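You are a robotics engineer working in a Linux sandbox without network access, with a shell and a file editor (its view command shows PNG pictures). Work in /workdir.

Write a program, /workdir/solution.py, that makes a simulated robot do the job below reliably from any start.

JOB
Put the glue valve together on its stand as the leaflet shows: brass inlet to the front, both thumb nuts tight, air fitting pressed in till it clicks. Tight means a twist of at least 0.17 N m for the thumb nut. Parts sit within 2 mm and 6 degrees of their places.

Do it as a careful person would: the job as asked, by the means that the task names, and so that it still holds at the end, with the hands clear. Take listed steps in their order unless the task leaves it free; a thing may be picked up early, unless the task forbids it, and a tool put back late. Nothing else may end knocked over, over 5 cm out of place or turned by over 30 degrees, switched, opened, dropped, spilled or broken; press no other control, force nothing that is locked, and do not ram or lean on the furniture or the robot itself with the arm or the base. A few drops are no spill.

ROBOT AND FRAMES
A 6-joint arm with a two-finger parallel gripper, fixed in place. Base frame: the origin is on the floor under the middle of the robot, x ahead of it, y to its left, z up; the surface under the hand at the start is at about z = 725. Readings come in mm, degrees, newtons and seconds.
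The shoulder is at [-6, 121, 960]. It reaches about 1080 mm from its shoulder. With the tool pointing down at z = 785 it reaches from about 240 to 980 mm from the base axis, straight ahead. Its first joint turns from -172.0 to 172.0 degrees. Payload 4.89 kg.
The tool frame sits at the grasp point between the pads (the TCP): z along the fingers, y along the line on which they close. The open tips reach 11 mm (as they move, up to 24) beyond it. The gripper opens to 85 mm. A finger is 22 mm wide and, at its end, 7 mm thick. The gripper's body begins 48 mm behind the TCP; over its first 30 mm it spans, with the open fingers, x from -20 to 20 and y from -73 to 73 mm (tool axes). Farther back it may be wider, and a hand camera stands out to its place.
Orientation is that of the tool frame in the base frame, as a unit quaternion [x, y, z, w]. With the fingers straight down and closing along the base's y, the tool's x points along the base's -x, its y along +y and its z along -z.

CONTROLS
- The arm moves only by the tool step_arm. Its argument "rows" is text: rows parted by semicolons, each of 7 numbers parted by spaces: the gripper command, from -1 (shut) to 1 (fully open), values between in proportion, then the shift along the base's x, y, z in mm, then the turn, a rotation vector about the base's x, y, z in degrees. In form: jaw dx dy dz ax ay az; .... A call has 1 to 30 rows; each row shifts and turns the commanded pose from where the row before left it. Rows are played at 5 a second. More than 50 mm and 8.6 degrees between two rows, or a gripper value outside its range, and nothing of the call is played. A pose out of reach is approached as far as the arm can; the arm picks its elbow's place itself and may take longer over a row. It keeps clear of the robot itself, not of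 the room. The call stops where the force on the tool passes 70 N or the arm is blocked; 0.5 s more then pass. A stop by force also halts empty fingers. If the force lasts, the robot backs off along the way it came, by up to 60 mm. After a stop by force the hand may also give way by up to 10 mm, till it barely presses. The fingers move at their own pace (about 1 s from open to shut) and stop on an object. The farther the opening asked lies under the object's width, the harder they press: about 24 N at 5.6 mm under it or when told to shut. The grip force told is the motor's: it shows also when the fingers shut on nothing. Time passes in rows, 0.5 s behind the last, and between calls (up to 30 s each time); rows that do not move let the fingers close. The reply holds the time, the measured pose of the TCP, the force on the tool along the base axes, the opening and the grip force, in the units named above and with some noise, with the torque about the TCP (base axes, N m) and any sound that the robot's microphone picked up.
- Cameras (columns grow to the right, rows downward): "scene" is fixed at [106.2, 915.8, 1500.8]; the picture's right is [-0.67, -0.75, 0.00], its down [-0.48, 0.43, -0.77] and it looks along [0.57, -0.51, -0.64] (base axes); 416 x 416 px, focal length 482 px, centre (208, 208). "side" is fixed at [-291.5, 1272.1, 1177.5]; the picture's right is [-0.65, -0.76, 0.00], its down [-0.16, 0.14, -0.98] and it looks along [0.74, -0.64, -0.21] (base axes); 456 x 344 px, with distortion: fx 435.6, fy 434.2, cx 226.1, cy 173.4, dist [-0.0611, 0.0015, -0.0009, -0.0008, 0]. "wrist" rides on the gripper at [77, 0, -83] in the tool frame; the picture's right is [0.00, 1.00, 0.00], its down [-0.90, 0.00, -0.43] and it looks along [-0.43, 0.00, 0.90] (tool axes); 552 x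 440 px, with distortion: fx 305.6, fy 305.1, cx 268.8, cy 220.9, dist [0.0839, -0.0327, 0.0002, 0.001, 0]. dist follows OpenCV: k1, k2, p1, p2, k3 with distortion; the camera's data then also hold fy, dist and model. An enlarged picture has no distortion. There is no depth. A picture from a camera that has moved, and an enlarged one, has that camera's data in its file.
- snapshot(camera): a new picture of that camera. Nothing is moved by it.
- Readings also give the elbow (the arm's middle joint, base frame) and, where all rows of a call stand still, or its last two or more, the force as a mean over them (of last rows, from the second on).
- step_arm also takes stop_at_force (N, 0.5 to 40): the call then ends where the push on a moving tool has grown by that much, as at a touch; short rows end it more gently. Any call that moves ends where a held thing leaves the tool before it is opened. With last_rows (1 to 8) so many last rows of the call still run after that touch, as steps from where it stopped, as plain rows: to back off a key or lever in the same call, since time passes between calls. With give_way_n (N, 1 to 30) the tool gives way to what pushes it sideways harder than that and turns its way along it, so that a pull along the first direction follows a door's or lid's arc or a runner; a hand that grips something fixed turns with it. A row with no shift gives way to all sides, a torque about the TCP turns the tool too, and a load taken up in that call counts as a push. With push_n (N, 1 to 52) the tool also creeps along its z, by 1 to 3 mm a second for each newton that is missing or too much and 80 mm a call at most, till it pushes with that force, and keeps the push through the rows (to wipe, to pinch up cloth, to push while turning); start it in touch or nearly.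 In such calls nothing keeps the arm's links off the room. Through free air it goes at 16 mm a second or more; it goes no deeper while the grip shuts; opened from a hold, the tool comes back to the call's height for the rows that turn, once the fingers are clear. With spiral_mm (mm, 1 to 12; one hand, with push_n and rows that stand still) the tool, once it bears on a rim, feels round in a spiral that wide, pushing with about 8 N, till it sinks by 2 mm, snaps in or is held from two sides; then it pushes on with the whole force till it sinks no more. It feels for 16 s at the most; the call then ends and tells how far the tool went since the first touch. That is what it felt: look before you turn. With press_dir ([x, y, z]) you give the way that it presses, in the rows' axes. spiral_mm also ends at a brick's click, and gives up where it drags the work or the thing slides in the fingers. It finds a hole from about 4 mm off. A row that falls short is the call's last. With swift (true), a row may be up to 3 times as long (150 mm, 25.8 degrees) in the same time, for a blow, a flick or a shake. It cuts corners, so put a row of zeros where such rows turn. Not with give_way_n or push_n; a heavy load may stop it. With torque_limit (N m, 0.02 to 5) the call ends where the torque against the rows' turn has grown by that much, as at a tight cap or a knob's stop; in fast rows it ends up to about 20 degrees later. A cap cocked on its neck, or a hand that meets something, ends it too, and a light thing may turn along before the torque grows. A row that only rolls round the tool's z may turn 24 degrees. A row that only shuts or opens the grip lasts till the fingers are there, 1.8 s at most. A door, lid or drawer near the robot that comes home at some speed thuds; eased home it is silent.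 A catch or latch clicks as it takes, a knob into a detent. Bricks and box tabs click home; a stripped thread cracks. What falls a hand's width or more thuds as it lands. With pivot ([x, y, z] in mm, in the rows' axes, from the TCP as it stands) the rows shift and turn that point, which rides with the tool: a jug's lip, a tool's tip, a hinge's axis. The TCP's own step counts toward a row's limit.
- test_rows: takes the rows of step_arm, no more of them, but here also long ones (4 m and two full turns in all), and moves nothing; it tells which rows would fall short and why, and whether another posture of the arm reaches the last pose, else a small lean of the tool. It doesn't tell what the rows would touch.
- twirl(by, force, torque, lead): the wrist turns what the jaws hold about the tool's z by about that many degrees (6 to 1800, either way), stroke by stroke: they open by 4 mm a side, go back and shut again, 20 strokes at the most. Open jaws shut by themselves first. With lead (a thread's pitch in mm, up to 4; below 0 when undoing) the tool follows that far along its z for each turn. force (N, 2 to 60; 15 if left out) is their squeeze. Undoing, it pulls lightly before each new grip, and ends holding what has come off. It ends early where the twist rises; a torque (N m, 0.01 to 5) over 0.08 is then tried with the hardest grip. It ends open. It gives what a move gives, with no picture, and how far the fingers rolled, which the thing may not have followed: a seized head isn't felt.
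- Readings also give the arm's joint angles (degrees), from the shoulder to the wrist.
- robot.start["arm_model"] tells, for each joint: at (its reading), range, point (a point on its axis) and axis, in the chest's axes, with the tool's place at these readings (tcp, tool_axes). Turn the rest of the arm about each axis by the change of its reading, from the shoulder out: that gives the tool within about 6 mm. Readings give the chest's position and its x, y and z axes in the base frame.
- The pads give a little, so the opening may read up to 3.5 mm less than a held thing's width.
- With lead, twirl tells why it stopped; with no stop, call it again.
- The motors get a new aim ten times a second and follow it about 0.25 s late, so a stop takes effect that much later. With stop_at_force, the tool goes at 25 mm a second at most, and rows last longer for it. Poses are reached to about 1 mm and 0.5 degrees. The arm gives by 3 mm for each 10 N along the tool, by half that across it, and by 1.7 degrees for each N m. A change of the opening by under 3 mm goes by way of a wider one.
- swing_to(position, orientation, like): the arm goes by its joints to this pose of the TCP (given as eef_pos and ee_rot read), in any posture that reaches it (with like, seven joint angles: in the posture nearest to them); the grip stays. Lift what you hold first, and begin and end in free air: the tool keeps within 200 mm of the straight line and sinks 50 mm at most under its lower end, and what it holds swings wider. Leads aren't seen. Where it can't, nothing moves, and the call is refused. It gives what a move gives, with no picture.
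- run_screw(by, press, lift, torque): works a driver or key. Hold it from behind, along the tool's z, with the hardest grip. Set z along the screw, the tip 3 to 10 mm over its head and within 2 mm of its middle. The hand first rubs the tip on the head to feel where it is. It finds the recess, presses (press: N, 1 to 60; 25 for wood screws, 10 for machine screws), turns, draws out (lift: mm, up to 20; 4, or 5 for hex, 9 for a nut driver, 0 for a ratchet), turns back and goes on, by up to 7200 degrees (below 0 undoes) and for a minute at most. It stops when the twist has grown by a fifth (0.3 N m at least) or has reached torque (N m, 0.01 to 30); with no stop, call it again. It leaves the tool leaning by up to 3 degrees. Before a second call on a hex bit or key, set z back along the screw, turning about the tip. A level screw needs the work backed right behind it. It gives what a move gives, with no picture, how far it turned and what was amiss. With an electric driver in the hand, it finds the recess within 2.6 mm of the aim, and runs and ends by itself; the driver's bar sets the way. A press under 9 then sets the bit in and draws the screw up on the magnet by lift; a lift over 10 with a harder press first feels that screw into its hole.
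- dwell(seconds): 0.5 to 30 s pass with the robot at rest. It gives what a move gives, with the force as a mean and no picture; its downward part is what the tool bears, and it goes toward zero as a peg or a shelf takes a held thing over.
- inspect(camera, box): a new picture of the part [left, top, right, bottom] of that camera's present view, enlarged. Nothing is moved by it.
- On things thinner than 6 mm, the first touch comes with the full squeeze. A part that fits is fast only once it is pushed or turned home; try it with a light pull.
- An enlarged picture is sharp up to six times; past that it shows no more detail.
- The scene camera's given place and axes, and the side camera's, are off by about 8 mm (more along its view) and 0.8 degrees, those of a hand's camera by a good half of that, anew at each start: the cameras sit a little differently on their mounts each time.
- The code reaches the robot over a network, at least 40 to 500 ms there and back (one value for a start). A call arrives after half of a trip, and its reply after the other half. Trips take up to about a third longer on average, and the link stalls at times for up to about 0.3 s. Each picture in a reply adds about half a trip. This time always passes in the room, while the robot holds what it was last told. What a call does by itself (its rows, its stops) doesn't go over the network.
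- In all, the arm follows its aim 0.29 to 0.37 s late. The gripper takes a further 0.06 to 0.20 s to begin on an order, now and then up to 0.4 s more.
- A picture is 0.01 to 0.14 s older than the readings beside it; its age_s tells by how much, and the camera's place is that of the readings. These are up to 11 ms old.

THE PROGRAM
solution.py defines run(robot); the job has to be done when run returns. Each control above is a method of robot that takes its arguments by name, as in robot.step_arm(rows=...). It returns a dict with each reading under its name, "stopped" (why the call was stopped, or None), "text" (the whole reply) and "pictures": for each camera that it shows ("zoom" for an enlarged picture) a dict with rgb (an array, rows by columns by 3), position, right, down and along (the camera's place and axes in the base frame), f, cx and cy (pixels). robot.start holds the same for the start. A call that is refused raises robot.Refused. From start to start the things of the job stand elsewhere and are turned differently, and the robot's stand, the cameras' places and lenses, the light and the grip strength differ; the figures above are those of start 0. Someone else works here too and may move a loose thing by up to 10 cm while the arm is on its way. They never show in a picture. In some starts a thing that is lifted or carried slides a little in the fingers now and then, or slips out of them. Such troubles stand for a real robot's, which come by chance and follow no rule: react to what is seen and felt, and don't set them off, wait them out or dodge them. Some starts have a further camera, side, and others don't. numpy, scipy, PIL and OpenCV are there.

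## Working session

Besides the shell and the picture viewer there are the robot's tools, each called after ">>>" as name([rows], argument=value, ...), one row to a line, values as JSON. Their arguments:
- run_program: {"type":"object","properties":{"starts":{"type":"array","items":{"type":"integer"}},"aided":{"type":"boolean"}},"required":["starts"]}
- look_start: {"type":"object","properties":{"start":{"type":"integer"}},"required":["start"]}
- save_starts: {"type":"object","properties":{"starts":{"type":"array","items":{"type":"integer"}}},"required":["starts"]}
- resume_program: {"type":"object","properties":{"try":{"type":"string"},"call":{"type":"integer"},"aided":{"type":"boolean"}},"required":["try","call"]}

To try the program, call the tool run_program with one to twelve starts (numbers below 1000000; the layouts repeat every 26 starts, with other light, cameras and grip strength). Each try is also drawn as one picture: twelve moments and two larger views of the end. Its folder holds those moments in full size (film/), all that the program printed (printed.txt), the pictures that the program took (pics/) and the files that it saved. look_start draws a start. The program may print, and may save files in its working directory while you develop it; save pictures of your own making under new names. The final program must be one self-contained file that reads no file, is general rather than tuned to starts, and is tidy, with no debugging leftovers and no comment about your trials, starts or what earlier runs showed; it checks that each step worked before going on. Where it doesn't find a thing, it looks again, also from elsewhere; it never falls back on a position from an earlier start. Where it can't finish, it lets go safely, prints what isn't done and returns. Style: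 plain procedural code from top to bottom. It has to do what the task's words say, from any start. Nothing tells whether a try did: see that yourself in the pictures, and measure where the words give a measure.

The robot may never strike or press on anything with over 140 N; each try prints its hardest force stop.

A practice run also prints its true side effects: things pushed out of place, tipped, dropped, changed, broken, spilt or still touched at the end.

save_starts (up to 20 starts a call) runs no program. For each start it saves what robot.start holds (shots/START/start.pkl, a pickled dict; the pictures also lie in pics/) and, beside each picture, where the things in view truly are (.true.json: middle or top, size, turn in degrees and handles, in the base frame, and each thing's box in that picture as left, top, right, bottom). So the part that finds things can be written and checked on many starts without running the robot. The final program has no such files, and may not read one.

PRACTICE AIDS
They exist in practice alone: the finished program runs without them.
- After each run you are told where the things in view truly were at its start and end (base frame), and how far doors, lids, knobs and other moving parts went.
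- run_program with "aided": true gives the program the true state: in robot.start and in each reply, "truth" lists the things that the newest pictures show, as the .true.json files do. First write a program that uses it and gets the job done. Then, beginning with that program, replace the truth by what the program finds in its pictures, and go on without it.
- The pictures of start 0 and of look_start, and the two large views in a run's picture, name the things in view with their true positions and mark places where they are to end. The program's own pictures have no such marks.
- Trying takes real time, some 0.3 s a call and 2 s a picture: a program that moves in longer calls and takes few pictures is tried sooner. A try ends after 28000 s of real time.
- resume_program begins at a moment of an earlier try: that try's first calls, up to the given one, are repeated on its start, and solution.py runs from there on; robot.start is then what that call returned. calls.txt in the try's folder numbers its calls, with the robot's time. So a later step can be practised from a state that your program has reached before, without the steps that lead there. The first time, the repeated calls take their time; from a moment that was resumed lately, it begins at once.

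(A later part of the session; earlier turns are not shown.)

```bash
cd /workdir && cat src/3_arm.py
```

```text
# ---------------------------------------------------------------- the arm's reach and bulk

OPEN, SHUT = 85, 0
LINK_RADIUS = 45
HAND_BODY = [box((-20, 20), (-38, 38), (-96, -49)), cylinder(41, (-200, -93)),
             box((-56, -28), (-20, 20), (-122, -77)), box((28, 101), (-17, 17), (-128, -75))]
HAND_BODY_HULL = cage(HAND_BODY, 9)


def measure_arm(start):
    """Take the link lengths from the robot's own model."""
    model = start['arm_model']
    points, axes = np.array(model['point']), np.array(model['axis'])
    arm.shoulder = points[0] + start['chest position']
    arm.upper, arm.fore = (norm(np.cross(points[b] - points[a], axes[1])) for a, b in ((1, 3), (3, 4)))
    arm.offset = (points[5] - points[0]) @ axes[1]
    arm.wrist = abs((points[6] - points[5]) @ axes[5])
    arm.hand = abs((model['tcp'] - points[5]) @ axes[6])


def posture(pose):
    """How the arm would stand at a tool pose, and by how much it could reach farther."""
    ahead = pose[:3, 2]
    wrist = pose[:3, 3] - arm.hand * ahead
    out = wrist - arm.shoulder
    swing = np.arctan2(out[1], out[0]) - np.arcsin(min(arm.offset / norm(out[:2]), 1))
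    side = np.array([-np.sin(swing), np.cos(swing), 0])
    link = unit(np.cross(ahead, side))
    knee = wrist - arm.wrist * link
    forearm_end = knee - arm.offset * side
    roll = np.degrees(np.arctan2(link @ pose[:3, 1], -link @ pose[:3, 0]))
    stretch = norm(forearm_end - arm.shoulder)
    possible = abs(roll) < 167 and abs(ahead @ side) < .85 and stretch > 240 and norm(out[:2]) > 250
    inward = (arm.shoulder - forearm_end) / stretch
    bend = np.arccos(np.clip((arm.fore ** 2 + stretch ** 2 - arm.upper ** 2) / (2 * arm.fore * stretch), -1, 1))
    elbow = forearm_end + arm.fore * (np.cos(bend) * inward + np.sin(bend) * np.cross(side, inward))
    links = np.array([(wrist + 45 * ahead, wrist - 20 * ahead), (wrist, knee - 12 * link),
                      (knee, forearm_end - 20 * side), (forearm_end, (forearm_end + elbow) / 2)])
    return SimpleNamespace(spare=arm.upper + arm.fore - 2 - stretch if possible else -1,
                           roll=roll, yaw=np.degrees(swing) - roll, links=links)


def fingertip(gap):
    """How far the fingertips reach beyond the TCP at an opening."""
    return np.sqrt(57.15 ** 2 - (gap / 2 - 4.9) ** 2) - 32.6


def fingers(gap):
    """The fingers' solids and points on them, in the tool frame."""
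    gap = round(gap)
    if gap not in arm.fingers:
        tip, face = fingertip(gap), gap / 2
        parts = [((-11, 11), (face, face + 7), (tip - 38, tip)),
                 ((-8, 8), (face, face + 13.5), (tip - 42, tip - 5)),
                 ((-18, 18), (face - 2, face + 32), (tip - 58, tip - 37)),
                 ((-20, 20), (5, 63 + gap / 8), (-95, tip - 56))]
        solids = [box(*part, within=frame(yaw=yaw)) for part in parts for yaw in (0, 180)]
        arm.fingers[gap] = solids, np.r_[cage(solids[:4], 4), cage(solids[4:], 8)]
    return arm.fingers[gap]


def middle_of(name):
    return apply(bench.at[name], SHAPES[name].middle)


def clears_floor(pose, gap, floor):
    return (apply(pose, fingers(gap)[1])[:, 2].min() > floor - 1.5
            and apply(pose, HAND_BODY_HULL)[:, 2].min() > floor + 6)


def clearance(pose, gap, ignore=(), load=False):
    """The room between the arm (and its load) and the things; below 0 if the pose can't be had."""
    stance = posture(pose)
    if stance.spare < 0 or not clears_floor(pose, gap, bench.z):
        return -1
    links = np.linspace(stance.links[:, 0], stance.links[:, 1], 12)
    underside = links[..., 2].min() - LINK_RADIUS
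    solids, points = fingers(gap)
    solids, points = solids + HAND_BODY, apply(pose, np.r_[points, HAND_BODY_HULL])
    if load:
        points = np.r_[points, apply(pose @ arm.grip, SHAPES[arm.held].hull)]
    room, near = min(30, underside - bench.z - 8), [np.zeros((1, 3))]
    for name, place in bench.at.items():
        form, middle, doubt = SHAPES[name], middle_of(name), 8 * (name == LEAFLET)
        if underside < middle[2] + form.radius + 30:
            room = min(room, distance(form.solids, place, links).min() - LINK_RADIUS - doubt)
        close = norm(points - middle, axis=1) < form.radius + 40
        if name not in ignore and close.any():
            room = min(room, distance(form.solids, place, points[close]).min() - doubt)
            near.append(apply(place, form.hull))
    near = np.concatenate(near)
    if load:
        room = min(room, distance(SHAPES[arm.held].solids, pose @ arm.grip, near).min())
    return min(room, distance(solids, pose, near).min())


# ---------------------------------------------------------------- moving

def take_readings(reply):
    arm.reply = reply
    arm.pose = frame(reply['eef_pos'])
    arm.pose[:3, :3] = Rotation.from_quat(reply['ee_rot']).as_matrix()
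    arm.gap = reply['finger_gap']
    arm.heard += ' '.join(text for text in reply['text'].splitlines() if text.startswith('heard'))
    return reply


def way(start, goal, step):
    """Poses on the straight way to a goal, with the wrist rolling through its allowed range."""
    ends = []
    for pose in (start, goal):
        tilt = tipping((0, 0, -1), pose[:3, 2])
        yaw = heading(-Rotation.from_rotvec(-tilt, degrees=True).apply(pose[:3, 0]))
        usual = posture(pose).yaw
        ends.append(np.r_[pose[:3, 3], tilt, usual + wrap(yaw - usual)])
    change = ends[1] - ends[0]
    count = int(max(norm(change[:3]) / step, (norm(change[3:6]) + abs(change[6])) / 7.5)) + 1
    return [nudge(stop[:6]) @ frame(yaw=stop[6], pitch=180) for stop in np.linspace(*ends, count + 1)]


def row(shift=(0, 0, 0), turn=(0, 0, 0)):
    return ' '.join(f'{value:.4f}' for value in (2 * arm.asked_gap / OPEN - 1, *shift, *turn))


def play(rows, **options):
    """Play rows; return why they were stopped, if they were."""
    for first in range(0, len(rows), 30):
        reply = take_readings(arm.robot.step_arm(rows=';'.join(rows[first:first + 30]), **options))
        if reply['stopped']:
            return reply['stopped']
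    return None


def move(goal, step=40, rest=0, **options):
    poses = way(arm.pose, goal, step)
    rows = [row(b[:3, 3] - a[:3, 3], turn_between(a, b)) for a, b in zip(poses, poses[1:])]
    stopped = play(rows + [row()] * rest, **options)
    if arm.held and stopped:
        play([row()])
    if arm.held and arm.gap < max(arm.width - 5.5, .4):
        name, arm.held = arm.held, None
        back = (poses[0] - arm.pose)[:3, 3]
        bench.expected[name] = apply(arm.pose @ arm.grip, SHAPES[name].middle) + unit(back) * min(norm(back), 2 * step)
        bench.fallen |= set(NUTS) if name in NUTS else {name}
        raise Setback(f'the {name} left the fingers')
    return stopped


def glide(goal, step=40):
    """Move through free air."""
    for _ in range(2):
        stopped = move(goal, step, rest=1)
        if stopped:
            raise Setback(f'the arm was stopped: {stopped}')
        if norm(goal[:3, 3] - arm.pose[:3, 3]) < 6:
            return
    raise Setback('the arm fell short')


def settle(goal, within=.45):
    """Correct the pose until the readings agree with the goal."""
    for _ in range(10):
        miss = goal[:3, 3] - arm.pose[:3, 3]
        if norm(miss * (1, 1, .4)) < within and norm(turn_between(arm.pose, goal)) < within:
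            return
        glide(goal, 10)
        within += .02


def feel(goal, force, step=2):
    """Go toward a pose until something is felt; return how far above it the tool stayed."""
    move(goal, step, stop_at_force=force)
    return arm.pose[2, 3] - goal[2, 3]


def set_gap(gap):
    if gap != arm.asked_gap:
        arm.asked_gap = gap
        play([row()] * 2)


def routes(start, goal):
    """Lists of corners to a goal, from the straightest to the highest and most roundabout."""
    yield [goal]
    for pull, height in product((0, 70, 180), (90, 130, 170, 220, 280, 340)):
        corners = []
        for pose in (start, goal):
            inward = unit((arm.shoulder - pose[:3, 3]) * (1, 1, 0))
            corners.append(raised(frame(pull * inward) @ pose, max(bench.z + height - pose[2, 3], 0)))
        yield [*corners, goal]
        if pull:
            first, last = (raised(pose, corner[2, 3] - pose[2, 3])
                           for pose, corner in zip((start, goal), corners))
            yield [first, corners[1], goal]
            yield [corners[0], last, goal]
            yield [first, *corners, last, goal]


def travel(goal):
    """Go to a pose by a way that keeps clear of everything on the bench."""
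    def room(pose):
        return clearance(pose, arm.gap, load=bool(arm.held))

    def is_free(pose):
        slack = min(spare + norm(pose[:3, 3] - end[:3, 3]) / 6 for end, spare in ends)
        return room(pose) >= min(slack - 1, margin)

    ends = [(pose, room(pose)) for pose in (arm.pose, goal)]
    for margin, corners in product((14, 4), routes(arm.pose, goal)):
        legs = [(a, b) for a, b in zip([arm.pose, *corners], corners) if not np.allclose(a, b)]
        if all(map(is_free, corners)) and all(is_free(pose) for leg in legs for pose in way(*leg, 18)[1:]):
            for _, corner in legs:
                glide(corner, 20 if arm.held or margin < 10 else 45)
            return
    raise Setback('no free way was found')


# ---------------------------------------------------------------- looking

def photograph(point=None, radius=0):
    """An enlarged picture round a point, or of all that lies above the fingers."""
    play([row()])
    lens = camera.lens
    size = np.array(lens['rgb'].shape[1::-1])
    if point is None:
        low, high = size * (.17, 0), size * (.8, .6)
    else:
        local = apply(inv(arm.pose @ camera.mount), point)
        centre = local[:2] / local[2] * lens['f'] + (lens['cx'], lens['cy'])
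        half = np.clip(radius / local[2] * lens['f'], 37, size[1] / 2) * size / size[1]
        centre = np.clip(centre, half, size - half)
        low, high = centre - half, centre + half
    zoom = arm.robot.inspect(camera='wrist', box=[int(edge) for edge in (*low, *high)])['pictures']['zoom']
    return mounted(SimpleNamespace(
        rgb=cv2.GaussianBlur(np.asarray(zoom['rgb'], np.float32), (0, 0), .7), tool=arm.pose,
        f=zoom['f'], centre=np.array([zoom['cx'], zoom['cy']]) - .5,
        unexplained=np.ones(zoom['rgb'].shape[:2], np.float32),
        blinds=[] if point is None else [(fingers(arm.gap)[0][:6], arm.pose)]))


def viewing_pose(point, range_, yaw, tilt, aside=12):
    """The tool pose that shows a point at a range, so many degrees off the fingers' direction."""
    sight = range_ * frame(pitch=-aside)[:3, 2]
    return frame(point, yaw, 180 - tilt) @ frame(-camera.mount[:3, 3] - sight)


def go_and_view(point, ignore=(), apart_from=(), range_=210):
    """Bring the camera over a point, as steeply as it can be and away from earlier views."""
    outward = heading(point - arm.shoulder)
    options = []
    for yaw, tilt, extra in product(range(-165, 166, 15), range(-36, 49, 12), (0, 70)):
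        pose = viewing_pose(point, range_ + extra, outward + yaw, tilt)
        sight = unit(apply(pose, camera.mount[:3, 3]) - point)
        stance = posture(pose)
        if stance.spare > 6 and pose[2, 3] > bench.z + 70:
            cost = lean(sight) + extra / 7 + abs(stance.yaw - posture(arm.pose).yaw) / 15 + abs(yaw) / 30
            cost += sum(3 * max(0, 24 - norm(tipping(sight, eye - point))) for eye in apart_from)
            ray = point + np.arange(15, range_, 8)[:, None] * sight
            cost += sum(6 * max(0, 8 - distance(SHAPES[name].solids, place, ray).min())
                        for name, place in bench.at.items() if name not in ignore)
            options.append((cost, pose))
    for _, pose in sorted(options, key=lambda option: option[0]):
        if clearance(pose, arm.gap) > 15:
            travel(pose)
            return
    raise Setback('no place to look from was found')


def explained(picture, sought):
    """The picture with the edges of the known things marked, so that searches pass them over."""
    picture = aimed(picture, picture.pose)
    picture.blinds, picture.unexplained = [], picture.unexplained.copy()
    for name in set(bench.at) - {LEAFLET, *sought}:
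        edges = visible_edges(picture, SHAPES[name], bench.at[name])
        ends = edges[:, :1] + edges[:, 1:] * [[-.5], [.5]] * SHAPES[name].spacing
        cv2.polylines(picture.unexplained, project(picture, ends).astype(np.int32), False, 0, 5)
    return picture


def find_leaflet(pictures):
    """The leaflet's foot is the longest straight border of a large bright patch near the stand."""
    stand = bench.at[STAND][:2, 3]
    border = []
    for picture in pictures:
        on_bench = colours(picture.rgb)['bench']
        _, labels, stats, _ = cv2.connectedComponentsWithStats((~on_bench).astype(np.uint8))
        large = (stats[labels, 4] > 6000) & ~on_bench
        rows, columns = np.nonzero(large & (cv2.dilate(on_bench.astype(np.uint8), np.ones((3, 3))) > 0))
        border.append(unproject(picture, np.c_[columns, rows], bench.z)[:, :2] - stand)
    border = np.unique(np.rint(np.concatenate(border) / 2), axis=0) * 2
    border = border[norm(border, axis=1) < 390]
    best = 0, None
    for yaw in range(-180, 180):
        depth, along = (border @ frame(yaw=yaw)[:2, :2]).T
        filled = np.histogram2d(depth, along, (np.arange(60, 330, 3), np.arange(-400, 401, 10)))[0] > 0
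        filled = (filled[1:] | filled[:-1]).astype(np.float32)
        lengths = cv2.GaussianBlur(cv2.blur(filled, (43, 1), borderType=cv2.BORDER_CONSTANT), (3, 3), 0)
        _, share, _, (column, band) = cv2.minMaxLoc(lengths)
        if share > best[0]:
            best = share, frame((*stand, bench.z), yaw) @ frame((63 + 3 * band, 10 * column - 395, 0))
    if best[0] > .45:
        bench.at[LEAFLET] = best[1]


def room_round(name, pose, others):
    """How far a part at a pose is from the bench and the other things (below 0: in them)."""
    form = SHAPES[name]
    points = apply(pose, np.r_[form.hull, (form.hull + form.middle) / 2])
    rooms = [distance(SHAPES[other].solids, bench.at[other], points).min()
             for other in others if other in bench.at and other != name]
    return min([points[:, 2].min() - bench.z, *rooms])


def is_possible(name, pose):
    return room_round(name, pose, [STAND, HOLDER, *bench.done]) > -3


def note_sightings(pictures, names):
    """Enter the named things where the pictures show them best; return those that were seen."""
    kinds = {NUTS[0] if name in NUTS else name for name in names}
    found = [sighting for picture in pictures for sighting in sightings(explained(picture, names), kinds)]
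    taken = [name for name in bench.at if name not in names and name in PLACES]
    for score, kind, pose in sorted(found, key=lambda seen: -seen[0] - (seen[1] in (CHAMBER, STAND)) / 2):
        spot = apply(pose, SHAPES[kind].middle)
        vacant = [name for name in (NUTS if kind in NUTS else [kind]) if name in names and name not in taken]
        crowded = any(norm(middle_of(name) - spot) < 22 for name in taken)
        if score > .5 and vacant and not crowded and is_possible(kind, pose):
            name = min(vacant, key=lambda name: norm(middle_of(name) - spot) if name in bench.at else 30)
            bench.at[name] = pose
            taken.append(name)
    return [name for name in names if name in taken]


def overhead(radius, bearings):
    """Pictures from high over the bench, along an arc round the shoulder."""
    pictures = []
    for bearing in bearings:
        tilt = np.interp(radius, (430, 560, 680, 780), (-10, 0, 0, 5))
        above = frame((*arm.shoulder[:2], bench.z + 395), bearing)
        pose = above @ frame((radius, 0, 0), pitch=180 - tilt) @ frame(-camera.mount[:3, 3])
        if clearance(pose, arm.gap) > 10:
            travel(pose)
            pictures.append(photograph())
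    return pictures


def survey(shift=0):
    """Pictures of all the bench round the stand."""
    middle = heading(bench.at[STAND][:3, 3] - arm.shoulder) + shift
    arcs = ((680, (25, 0, -25)), (430, (-40, -4, 32)), (560, (38, 10, -18, -46)), (780, (-40, -22, -4, 14, 32)))
    return [picture for radius, bearings in arcs for picture in overhead(radius, middle + np.array(bearings))]


def find_stand():
    pictures = []
    for radius, bearing in product((680, 780, 500), (0, 20, 40, 60, -20, -40, -60)):
        for picture in overhead(radius, [bearing]):
            pictures.append(picture)
            learn_bench_colour(pictures)
            if note_sightings([picture], [STAND]):
                return
    raise Setback('the stand was not found')


def calibrate():
    """View the stand from many sides, and fit its pose and the camera's true mount together."""
    form, pictures, poses = SHAPES[STAND], [], []
    front = heading(bench.at[STAND][:, 0])
    views = ((330, 0, 0, 14), (200, 0, 35, 14), (230, -55, 25, 14), (200, -90, 0, 18), (250, -140, -20, 10),
             (200, 0, 0, 18), (230, 55, 25, 10), (200, 90, 0, 18), (250, 140, -20, 14))
    for range_, yaw, tilt, aside in views:
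        target = apply(bench.at[STAND], (0, 0, 45))
        pose = viewing_pose(target, range_ + 20, front + yaw, tilt, aside)
        if clearance(pose, OPEN) > 15:
            travel(pose)
            picture = photograph(target, 80)
            turns = [bench.at[STAND] @ frame(yaw=yaw) for yaw in (-2, 0, 2)]
            score, pose = refine([picture], form, search(picture, form, turns, 22, 1.2)[1], (9, 9, 9, 1, 1, 3))
            if score > .45:
                pictures.append(picture)
                poses.append(pose)
    if len(pictures) < 5:
        raise Setback('the stand was not seen well enough')

    def assume(values):
        camera.mount, bench.at[STAND] = mount @ nudge(values[:6]), first @ nudge(values[6:])
        pictures[:] = map(mounted, pictures)

    def misses(values):
        assume(values)
        return np.concatenate([values * (.03, .03, .03, .3, .3, .3, 0, 0, 0, 9, 9, 0)] + [
            ((project(picture, apply(bench.at[STAND], points)) - pixels) * across).sum(1) * weight
            for picture, (points, pixels, across, weight) in zip(pictures, matches)])

    mount, first, values = camera.mount, frame(bench.at[STAND][:3, 3], front), np.zeros(12)
    for _ in range(2):
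        matches = []
        for picture, pose in zip(pictures, poses):
            edges = visible_edges(picture, form, pose)
            matches.append((apply(inv(pose), edges[:, 0]), *match_edges(picture, edges, .8)))
        values = least_squares(misses, values, loss='soft_l1', f_scale=.15).x
        assume(values)
        poses = [bench.at[STAND]] * len(pictures)
    if np.median(abs(misses(values))) > .3:
        raise Setback('the views of the stand do not agree')
    bench.z = bench.at[STAND][2, 3]


def find_everything():
    find_stand()
    pictures = survey()
    learn_bench_colour(pictures)
    note_sightings(pictures, [STAND, HOLDER])
    find_leaflet(pictures)
    calibrate()
    pictures = [mounted(picture) for picture in pictures]
    find_leaflet(pictures)
    if note_sightings(pictures, [HOLDER]) or note_sightings(survey(7), [HOLDER]):
        ends = [bench.at[HOLDER] @ frame(yaw=yaw) @ IN_HOLDER for yaw in (0, 180)]
        votes = [sum(right_colour(picture, SHAPES[FITTING], end) for picture in pictures) for end in ends]
        bench.at[FITTING] = ends[np.argmax(votes)]
    note_sightings(pictures, [*PLATES, NEEDLE, *NUTS])
    return True


def close_up(name, point, radius):
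    """A picture of a part that knows what else may hide some of it."""
    picture = photograph(point, radius)
    picture.blinds += [(SHAPES[other].solids, place) for other, place in bench.at.items()
                       if other not in (name, LEAFLET) and norm(middle_of(other) - point) < 130]
    return picture


def about_middle(name, pose, turns):
    """The pose turned about the part's middle by each of the rotation vectors."""
    pivot = frame(apply(pose, SHAPES[name].middle))
    return [pivot @ nudge(np.r_[0, 0, 0, turn]) @ inv(pivot) @ pose for turn in turns]


def measure(name):
    """Look at a part from two sides where it was last seen; tell whether it is still there."""
    form, pose, pictures = SHAPES[name], bench.at.pop(name), []
    for _ in range(2):
        point = apply(pose, form.middle)
        go_and_view(point, [], [picture.eye for picture in pictures])
        picture = close_up(name, point, form.radius + 20)
        if not pictures:
            turns = about_middle(name, pose, [(0, 0, yaw) for yaw in range(-12, 13, 4)])
            start = search(picture, form, turns, 14, .7)[1]
        pictures.append(picture)
        level_score, level = refine(pictures, form, start, ON_BENCH)
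        score, pose = refine(pictures, form, start, ANYHOW, reaches=WIDE)
        if score < level_score + .04 or abs(apply(pose, form.hull) - apply(level, form.hull))[:, 2].max() < 3.5:
            pose = level
        if max(score, level_score) < .45 or not right_colour(picture, form, pose):
            return False
    if is_possible(name, pose):
        bench.at[name] = face_up(name, pose)
    return name in bench.at


def last_look(name):
    """From where the hand is, see by how much a part lies off its measured place."""
    form, pose = SHAPES[name], bench.at[name]
    score, seen = refine([close_up(name, middle_of(name), form.radius + 12)], form, pose, ON_BENCH)
    shift = apply(seen, form.middle) - middle_of(name)
    if score < .45 or norm(shift) > 3:
        raise Setback(f'the {name} has moved')
    return frame(shift)


def look_around(spot):
    """Note the parts that lie on the bench round a spot; return those that were seen."""
    spot = np.r_[spot[:2], bench.z + 10]
    names = [name for name in PLACES if name != arm.held
             and (name not in bench.at or middle_of(name)[2] < bench.z + 30)]
    go_and_view(spot, bench.at, range_=330)
    return note_sightings([photograph(spot, 150)], names)


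def slide(picture, name, poses, reach, cell):
    """Search across the picture for a part, which keeps turning the same side to the camera."""
    form = SHAPES[name]
    score, pose = search(picture, form, poses, reach, cell, picture.pose @ frame(pitch=180))
    before, after = (apply(place, form.middle) - picture.eye for place in (poses[0], pose))
    return score, about_middle(name, pose, [tipping(before, after)])[0]


def likely_poses(picture, name, spot):
    """The poses of a part, turned any way, that best match the edges no known thing accounts for."""
    form, picture = SHAPES[name], explained(picture, [name])
    sides = [frame(pitch=pitch) @ frame(yaw=yaw) for pitch in range(0, 91 if form.repeats else 181, 15)
             for yaw in np.arange(0, form.repeats or 1, 18 / (np.sin(np.radians(pitch)) + .01))]
    facing = nudge(np.r_[spot, tipping((0, 0, 1), picture.eye - spot)])
    found = []
    for side in sides:
        poses = [facing @ frame(yaw=spin) @ side @ frame(-form.middle) for spin in range(0, 360, 6)]
        score, pose = slide(picture, name, poses, 90, form.radius / 22)
        if score > .2 and right_colour(picture, form, pose):
            found.append((score, pose))
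    return [refine([picture], form, pose, ANYHOW, reaches=WIDE)[1]
            for _, pose in sorted(found, key=lambda fit: -fit[0])[:8]]


def find_tumbled(name, spot):
    """Seek a part that lies any way round a spot, also against or on other things."""
    form, pictures, fits = SHAPES[name], [], []
    for _ in range(3):
        go_and_view(spot, bench.at, [picture.eye for picture in pictures], 270)
        pictures.append(close_up(name, spot, 110))
        pictures[-1].likely = likely_poses(pictures[-1], name, spot)
    for first, second in permutations(pictures, 2):
        for pose in first.likely:
            sight = apply(pose, form.middle) - first.eye
            cross_sight = apply(slide(second, name, [pose], 30, 1)[1], form.middle) - second.eye
            stretch = np.linalg.lstsq(np.c_[sight, -cross_sight], second.eye - first.eye, rcond=None)[0][0]
            score, pose = refine(pictures, form, frame((stretch - 1) * sight) @ pose, ANYHOW, reaches=WIDE)
            if score > .45 and abs(room_round(name, pose, bench.at)) < 3:
                fits.append((score, pose))
    for _, pose in sorted(fits, key=lambda fit: -fit[0])[:2]:
        bench.at[name] = pose
        if measure(name):
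            return True
    return False


def locate(name):
    """Find a part anew: where it was, else round about there, else anywhere on the bench."""
    set_gap(OPEN)
    if name in bench.at:
        bench.expected[name] = middle_of(name)
        if measure(name):
            return
    spot = bench.expected.get(name, middle_of(STAND))
    if name in look_around(spot) and measure(name):
        return
    things = sorted(map(middle_of, set(bench.at) - {LEAFLET, *bench.done}), key=lambda at: norm(at - spot))
    spots = [np.r_[at[:2], bench.z + 25] for at in (spot, *things)]
    spots.insert(1, middle_of([STAND, *bench.done][-1]) + (0, 0, 15))
    for shift, batch in ((7, spots[:2]), (-20, spots[2:4]), (25, spots[4:])):
        if any(find_tumbled(name, spot) for spot in batch):
            return
        if note_sightings(survey(shift), [name]) and measure(name):
            return
    raise DeadEnd(f'the {name} was not found')
```

```bash
cd /workdir && cat src/4_job.py
```

```text
# ---------------------------------------------------------------- gripping

TILTS = (0, -12, 12, -24, 24, -30, 30, -35, 35, -40, 40, -45, 45, -54, 54)


def upright_frame(solid, pose):
    """A solid's frame with its axes renamed so that z points up, and its half sizes in it."""
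    whole = pose @ solid.pose
    axes = whole[:3, :3].copy()
    if solid.round and abs(axes[2, 2]) < .7:
        side = unit(np.cross((0, 0, 1), axes[:, 2]))
        whole[:3, :3] = np.c_[axes[:, 2], side, np.cross(axes[:, 2], side)]
        return whole, solid.half[[2, 0, 1]]
    order = (abs(axes[2]).argmax() + np.arange(1, 4)) % 3
    flip = np.sign(axes[2, order[2]])
    whole[:3, :3] = axes[:, order] * (1, flip, flip)
    return whole, solid.half[order]


def finger_places(length):
    """Tilts of the hand, each with where along a side of this length the pad's lowest corner goes."""
    shifts = (0, -21, 21, -30, 30) if length > 70 else (0, -8, 8) if length > 30 else (0, -5.5, 5.5)
    places = list(product(TILTS, shifts))
    if length < 30:
        places += [(tilt, np.sign(tilt) * (length / 2 - 1.5 - 22 * np.cos(np.radians(tilt))))
                   for tilt in TILTS if abs(tilt) > 30]
    return places


def grasps(name, pose):
    """All ways to grip a part, the plainest first. With a direct one it can go straight in."""
    found = []
    for index, solid in enumerate(SHAPES[name].solids[:2 if name in PINS else 1]):
        level, half = upright_frame(solid, pose)
        standing = solid.round and abs(pose[2, 2]) >= .7
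        lying = solid.round and not standing
        shank, cap = (index == 1 and name == kind for kind in PINS)
        if name == FITTING and cap != (standing and pose[2, 2] > 0):
            continue
        lowest = apply(inv(level) @ pose, SHAPES[name].hull)[:, 2].min() + 1.5
        for yaw in range(0, 360, 15 if standing else 180 if lying else 90):
            length, width = 2 * half[[1, 0] if yaw % 180 == 90 else [0, 1]]
            slews = (0,) if standing else (0, -15, 15, -30, 30) if lying else (0, -11, 11, -22, 22)
            for slew, (tilt, shift), less in product(slews, finger_places(length), (0, 2.5)):
                roll, skew = (slew, 0) if lying else (0, slew)
                slant = 11 * np.sin(np.radians(tilt))
                height = max(lowest + abs(slant), half[2] - (17 if lying else 13)) + less
                base = level @ frame(yaw=yaw, roll=roll)
                tips = base @ frame((shift + slant, 0, height))
                hand = frame(pitch=180 - tilt) @ frame((0, 0, -fingertip(width)))
                tool = tips @ frame(yaw=skew) @ hand
                way_in = -pose[:3, 2] @ tool[:3, :3]
                if name in PINS and lying:
                    direct = abs(lean(way_in) - 45) < 1 and way_in[0] > 0 and not shank
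                else:
                    direct = lean(way_in) < 1 and width < 40 and abs(shift) < (1 if standing else 25) and not skew
                cost = abs(tilt) / 4 + abs(roll) / 2 + 2 * abs(skew) + abs(shift) / 2 + 3 * less + 15 * shank
                cost += sum(40 for failed in arm.failures
                            if norm((failed - tool)[:, 3]) < 15 and norm(turn_between(failed, tool)) < 20)
                found.append(SimpleNamespace(pose=tool, above=frame(45 * base[:3, 2]) @ tool, width=width,
                                             square=tips @ hand, direct=direct, cost=cost + 50 * (not direct)))
    return sorted(found, key=lambda grasp: grasp.cost)


def next_rest(name, grip, width):
    """The readiest way in which a part can be laid down with a grip, and its quarter turns from ready."""
    repeats = SHAPES[name].repeats
    spins = range(0, 360, repeats) if repeats else [-heading(inv(grip)[:, 2])]
    ways = [(0, frame(roll=180))] * (name in PLATES) + ways_to_lie(name)[:1 if name in PINS else 3]
    for (turns, tipped), spin in product(ways, spins):
        rest = on_floor(name, tipped @ frame(yaw=spin), np.zeros(3))
        tool = rest @ inv(grip)
        if lean(-tool[:3, 2]) < 58 and clears_floor(tool, width, .5):
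            return turns, rest
    return 3, None


def entry_height(name):
    """How far above its place a part first meets the rods or its hole."""
    return {NEEDLE: 36, FITTING: 9}.get(name, ROD_TOP - PLACES[name][2])


def best_place(name, grip, width):
    """Of the alike poses of a part in the valve, the one that leaves the hand most room."""
    best = 0, None
    for spin in range(0, 360, SHAPES[name].repeats or 15):
        place = bench.at[STAND] @ frame(PLACES[name], spin)
        tool = place @ inv(grip)
        entry = raised(tool, entry_height(name) + 12)
        stance = posture(entry)
        if stance.spare > 3 and abs(stance.roll) < 160:
            room = min(clearance(entry, width + 6, [name]),
                       clearance(raised(tool, 14 * (name == NEEDLE)), width + 6, [name, *PLATES]))
            merit = min(room, 6) + min(stance.spare, 40) / 20 + 2 - abs(stance.roll) / 90
            if room > .5 and merit > best[0]:
                best = merit, place
    return best[1]


def best_grasp(name, pose, direct_only=False):
    best = np.inf, None
    for grasp in grasps(name, pose):
        if grasp.cost >= best[0] or direct_only and not grasp.direct:
            continue
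        stance, grip = posture(grasp.pose), inv(grasp.square) @ pose
        if min(stance.spare, posture(grasp.above).spare) < 0:
            continue
        detour = 60 * next_rest(name, grip, grasp.width)[0]
        for spread in (16, 7):
            gap = min(grasp.width + spread, OPEN)
            cost = (grasp.cost + detour * (not grasp.direct) + (16 - spread) / 2
                    + abs(stance.roll) / 40 + max(0, 15 - stance.spare))
            if cost >= best[0] or distance(fingers(gap)[0], grasp.pose, apply(pose, SHAPES[name].hull)).min() < 1.5:
                continue
            room = min(clearance(grasp.pose, gap, [name]), clearance(grasp.pose, grasp.width, [name]))
            cost += 3 * max(0, 9 - room)
            if room < .6 or cost >= best[0]:
                continue
            if any(clearance(stop, gap, [name]) < .6 for stop in way(grasp.pose, grasp.above, 12)[1:]):
                continue
            if grasp.direct and best_place(name, grip, grasp.width) is None:
                grasp.direct, grasp.cost, cost = False, grasp.cost + 50, cost + 50 + detour
            if cost < best[0] and (grasp.direct or not direct_only):
                grasp.gap, best = gap, (cost, grasp)
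    return best[1]


def is_over_stand(point):
    return norm((point - bench.at[STAND][:3, 3])[:2]) < 70 and point[2] > bench.z + 35


def rise():
    """Go straight up till the hand and its load are clear of the bench and of the rods."""
    points = fingers(arm.gap)[1]
    if arm.held:
        points = np.r_[points, apply(arm.grip, SHAPES[arm.held].hull)]
    lowest = apply(arm.pose, points)[:, 2].min()
    missing = bench.z + (ROD_TOP + 12 if is_over_stand(arm.pose[:3, 3]) else 38) - lowest
    if missing > 3:
        move(raised(arm.pose, missing), 10)


def pick_up(name):
    """Grip a part and lift it. A direct grip has two chances to put it in, any other none."""
    grasp = best_grasp(name, bench.at[name])
    if grasp is None:
        raise Setback(f'the {name} cannot be gripped where it lies')
    arm.failures.append(grasp.pose)
    set_gap(grasp.gap)
    travel(grasp.above)
    shift = last_look(name)
    settle(shift @ grasp.above, .8)
    if feel(shift @ grasp.pose, 5, 4) > 3:
        glide(grasp.above, 10)
        look_around(middle_of(name))
        raise Setback(f'the fingers met something on their way to the {name}')
    if arm.reply['stopped']:
        move(raised(arm.pose, 1))
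    set_gap(SHUT)
    if not max(grasp.width - 4.5, 1) < arm.gap < grasp.width + (3 if grasp.direct else 9):
        raise Setback(f'the fingers did not close on the {name}')
    arm.failures.pop()
    arm.held, arm.width, arm.chances = name, grasp.width, 2 * grasp.direct
    arm.grip = inv(arm.pose) @ shift @ grasp.pose @ inv(grasp.square) @ bench.at.pop(name)
    glide(shift @ grasp.above, 8)
    rise()


def let_go(spread=7):
    """Open the fingers a little and draw them up off the part."""
    name, arm.held = arm.held, None
    bench.at[name] = face_up(name, arm.pose @ arm.grip)
    set_gap(min(arm.width + spread, OPEN))
    move(raised(arm.pose, 45), 10)
    rise()


def room_on_bench(spots):
    """How far each spot on the bench is from the nearest thing, seen from above."""
    shadows = [apply(place, SHAPES[name].hull)[:, :2] for name, place in bench.at.items()]
    shadows += [(shadow + shadow.mean(0)) / 2 for shadow in shadows]
    return KDTree(np.concatenate(shadows)).query(spots[..., :2])[0]


def carry(goal, climb):
    """Take the held part to a goal, low over free bench for as long as can be, lest it slip."""
    name, form = arm.held, SHAPES[arm.held]
    start, end = (apply(pose @ arm.grip, form.middle)[:2] for pose in (arm.pose, goal))

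    def cost(first, last):
        rooms = room_on_bench(np.linspace(first, last, 20))
        return norm(last - first, axis=-1) * (1 + np.clip(form.radius + 15 - rooms, 0, 25).mean(0) / 5)

    def low(spot):
        return on_floor(name, goal @ arm.grip, np.r_[spot, bench.z + 38]) @ inv(arm.grip)

    ring = circle(0, 1, .3)[:, 0, :2]
    feet = end + (np.r_[105 * ring, 140 * ring] if climb else np.zeros((1, 2)))
    bends = (start + end) / 2 + np.array(list(product(range(-200, 201, 40), repeat=2)))
    costs = cost(start, bends)[:, None] + cost(bends[:, None], feet) + 2 * cost(feet, end)
    free = [clearance(low(foot), arm.gap, load=True) > 12 for foot in feet]
    for index in np.where(free, costs, np.inf).argsort(axis=None)[:40 * any(free)]:
        bend, foot = low(bends[index // len(feet)]), low(feet[index % len(feet)])
        if clearance(bend, arm.gap, load=True) > 12:
            for corner in (bend, foot, raised(foot, goal[2, 3] - foot[2, 3]))[:3 if climb else 1]:
                travel(corner)
            break
    travel(goal)


def free_spots():
    """Free spots on the bench within easy reach, the handiest first."""
    middle = heading(bench.at[STAND][:3, 3] - arm.shoulder)
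    spots = np.array([apply(frame((*arm.shoulder[:2], bench.z), middle + bearing), (radius, 0, 0))
                      for bearing in range(-40, 31, 4) for radius in range(480, 780, 40)])
    rooms = room_on_bench(spots)
    costs = norm(spots - arm.pose[:3, 3], axis=1) + 8 * np.maximum(100 - rooms, 0)
    for failed in arm.failures:
        costs += 400 * (norm(spots - failed[:3, 3], axis=1) < 110)
    return spots[[index for index in costs.argsort() if rooms[index] > 60]]


def best_rest(name):
    """Where and how to lay the held part down so that it can be gripped better."""
    turns, tipped = next_rest(name, arm.grip, arm.width)
    if tipped is None:
        tipped = arm.pose @ arm.grip
    for choosy, spot in product((True, False), free_spots()[:25]):
        rests = [on_floor(name, frame(yaw=yaw) @ tipped, spot) for yaw in range(0, 360, 30)]
        for rest in sorted(rests, key=lambda rest: norm(turn_between(arm.pose @ arm.grip, rest))):
            tool = rest @ inv(arm.grip)
            room = min(clearance(raised(tool, height), arm.width + 8) for height in (1, 45))
            if room < 20 or posture(raised(tool, 45)).spare < 15:
                continue
            if not choosy:
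                return rest
            lying = face_up(name, rest)
            grasp = best_grasp(name, lying, direct_only=not turns)
            if grasp and posture(grasp.pose).spare > 20:
                if grasp.direct or next_rest(name, inv(grasp.square) @ lying, grasp.width)[0] < turns:
                    return rest
    raise Setback(f'no free spot was found for the {name}')


def lay_down():
    name, rest = arm.held, best_rest(arm.held)
    arm.failures.append(rest)
    carry(raised(rest @ inv(arm.grip), 38), climb=False)
    measure_in_hand()
    glide(raised(rest @ inv(arm.grip), 26), 10)
    if feel(raised(rest @ inv(arm.grip), -4), 3) > 12:
        raise Setback(f'something lies where the {name} was to be laid')
    arm.failures.pop()
    let_go(12)
    bench.at[name] = face_up(name, rest)


def measure_in_hand():
    """See how the part sits in the fingers; tell whether it was seen."""
    name, form = arm.held, SHAPES[arm.held]
    pose = arm.pose @ arm.grip
    picture = close_up(name, apply(pose, form.middle), form.radius + 10)
    turns = about_middle(name, pose, [arm.pose[:3, 1] * angle for angle in (0, -6, 6, -14, 14, -24, 24)])
    starts = [pose] + [slide(picture, name, [turn], 12, .5)[1] for turn in turns]
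    scores, poses = zip(*(refine([picture], form, start, (5, 1, 5, .5, 5, .5), arm.pose) for start in starts))
    best = np.argmax(scores - .006 * np.arange(len(scores)))
    if scores[best] > .35:
        arm.grip = inv(arm.pose) @ poses[best]
    return scores[best] > .35


# ---------------------------------------------------------------- assembling

def bring_to_entry(name):
    """Carry the held part to just over its rods or hole; return the tool pose that seats it."""
    place = best_place(name, arm.grip, arm.width)
    if place is None:
        raise Setback(f'the {name} cannot be put in with this grip')
    over = raised(place, ROD_TOP + (22 if name == FITTING else 14) - PLACES[name][2]) @ inv(arm.grip)
    if norm((over - arm.pose)[:2, 3]) > 160:
        carry(over, climb=True)
    else:
        travel(over)
    if not measure_in_hand():
        raise Setback(f'the {name} is not seen in the fingers')
    settle(raised(place, entry_height(name) + 3) @ inv(arm.grip))
    return place @ inv(arm.grip)


def lower(goal, slack, force, step):
    """Lower the held part to within slack of a goal; where it catches, feel round for the way in."""
    if arm.pose[2, 3] > goal[2, 3] + slack and feel(goal, force, step) > slack:
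        play([row()], push_n=force, spiral_mm=2.5, press_dir=[0, 0, -1])
        if arm.pose[2, 3] > goal[2, 3] + slack:
            raise Setback(f'the {arm.held} did not slide into its place')


def put_plate(name):
    seated = bring_to_entry(name)
    lower(raised(seated, entry_height(name) - 8), 2, 5, 1)
    lower(raised(seated, -3), 12, 8, 3)
    let_go()


def put_needle(name):
    seated = bring_to_entry(name)
    lower(raised(seated, entry_height(name) - 8), 2, 4, 1)
    lower(raised(seated, 6), 8, 4, 2)
    let_go()


def put_nut(name):
    """Set a nut on its rod, start its thread with a third of a turn, and run it down."""
    seated = bring_to_entry(name)
    feel(raised(seated, 2), 4, 1)
    pivot = (arm.pose @ arm.grip - arm.pose)[:3, 3].tolist()
    play([row((0, 0, -1.5))] + [row((0, 0, -.02), (0, 0, -7))] * 17, pivot=pivot, torque_limit=.15)
    arm.held = None
    bench.at[name] = arm.pose @ arm.grip
    tighten(name)


def tighten(name):
    """Twirl a nut till the wrist feels it tight, then once more with the hardest grip."""
    height = max(bench.at[name][2, 3] - bench.z, PLACES[name][2]) + 6 + fingertip(25)
    point = apply(bench.at[STAND], (*PLACES[name][:2], height))
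    set_gap(37)
    if norm(arm.pose[:3, 3] - point) > 15:
        travel(frame(point + (0, 0, 35), heading(bench.at[STAND][:, 0]), 180))
    settle(frame(point, heading(-arm.pose[:, 0]), 180), .6)
    for _ in range(5):
        if take_readings(arm.robot.twirl(by=1800, force=15, torque=TIGHT + .015, lead=1))['stopped']:
            take_readings(arm.robot.twirl(by=90, force=60, torque=TIGHT + .1, lead=1))
            move(raised(arm.pose, 45), 10)
            return
    raise Setback(f'the {name} did not become tight')


def put_fitting(name):
    """Press the fitting in till it clicks, and try it with a light pull."""
    seated = bring_to_entry(name)
    arm.heard = ''
    feel(raised(seated, -6), 14, 1)
    if 'snap' not in arm.heard:
        play([row()], push_n=15, spiral_mm=2, press_dir=[0, 0, -1])
    if 'snap' not in arm.heard:
        raise Setback(f'the {name} did not click')
    if feel(raised(arm.pose, 9), 4, .5) > -2:
        raise Setback(f'the {name} came out again')
    let_go()


def is_in_place(name):
    """Look at the valve, and tell whether a part sits in its place."""
    form, place = SHAPES[name], bench.at[STAND] @ frame(PLACES[name])
    point = apply(place, form.middle)
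    set_gap(OPEN)
    for yaw in (20, -20):
        travel(viewing_pose(point, 240, heading(place[:, 0]) + yaw, 20))
        picture = close_up(name, point, form.radius + 10)
        score, pose = refine([picture], form, place, (.5, .5, 5, 1, 1, 1))
        if score > .55 and norm(apply(pose, form.middle) - point) < 1.9:
            bench.at[name] = place
            return True
    return False


def advance(name):
    """Take a part one stage on from where it is; tell whether it has reached its place."""
    if not arm.held:
        if arm.asked_gap == SHUT:
            set_gap(min(arm.gap + 8, OPEN))
        rise()
        last_seen = middle_of(name) if name in bench.at else bench.expected.get(name, arm.shoulder)
        if name in (*PLATES, NEEDLE) and is_over_stand(last_seen) and is_in_place(name):
            return True
        locate(name)
        if name in NUTS and norm(bench.at[name][:3, 3] - apply(bench.at[STAND], PLACES[name])) < 5:
            tighten(name)
            return is_in_place(name)
        pick_up(name)
    rise()
    if not arm.chances:
        lay_down()
        return False
    arm.chances -= 1
    put = put_plate if name in PLATES else put_nut if name in NUTS else put_needle if name == NEEDLE else put_fitting
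    put(name)
    if not is_in_place(name):
        raise Setback(f'the {name} is not seen in its place')
    return True


def keep_trying(tries, step, *arguments):
    """Repeat a step till it reports success."""
    for _ in range(tries):
        try:
            if step(*arguments):
                return
        except (Setback, arm.robot.Refused) as setback:
            print(f'Setback: {setback}.')
    raise DeadEnd('there were too many setbacks')


def is_still_tight(name):
    rise()
    tighten(name)
    return is_in_place(name)


def withdraw():
    """Put down what is held, and take the hand clear of the work."""
    if arm.held:
        rise()
        try:
            lay_down()
        except Setback:
            if arm.held:
                feel(raised(arm.pose, bench.z - arm.pose[2, 3]), 4)
                let_go()
    set_gap(min(arm.gap + 8, OPEN))
    rise()
    move(raised(arm.pose, 40))
    return True


def prepare(robot):
    start = robot.start
    arm.robot, arm.held, arm.asked_gap = robot, None, OPEN
    arm.fingers, arm.heard, arm.failures = {}, '', []
    take_readings(start)
    measure_arm(start)
    lens = camera.lens = start['pictures']['wrist']
    axes = Rotation.from_matrix(np.c_[lens['right'], lens['down'], lens['along']])
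    camera.mount = inv(arm.pose) @ nudge(np.r_[lens['position'], axes.as_rotvec(degrees=True)])
    bench.z, bench.at, bench.expected, bench.done, bench.fallen = 725, {}, {}, [], set()
    move(raised(arm.pose, max(bench.z + 330 - arm.pose[2, 3], 0)))


def run(robot):
    prepare(robot)
    try:
        keep_trying(3, find_everything)
        assemble()
        print('The valve is put together.')
    except DeadEnd as reason:
        print(f'Stopped, as {reason}. Not done:', ', '.join(name for name in PLACES if name not in bench.done))
    withdraw()


def assemble():
    for name in list(PLACES)[len(bench.done):]:
        if name == FITTING:
            keep_trying(2, is_still_tight, NUTS[0])
        keep_trying(14, advance, name)
        bench.done.append(name)
```

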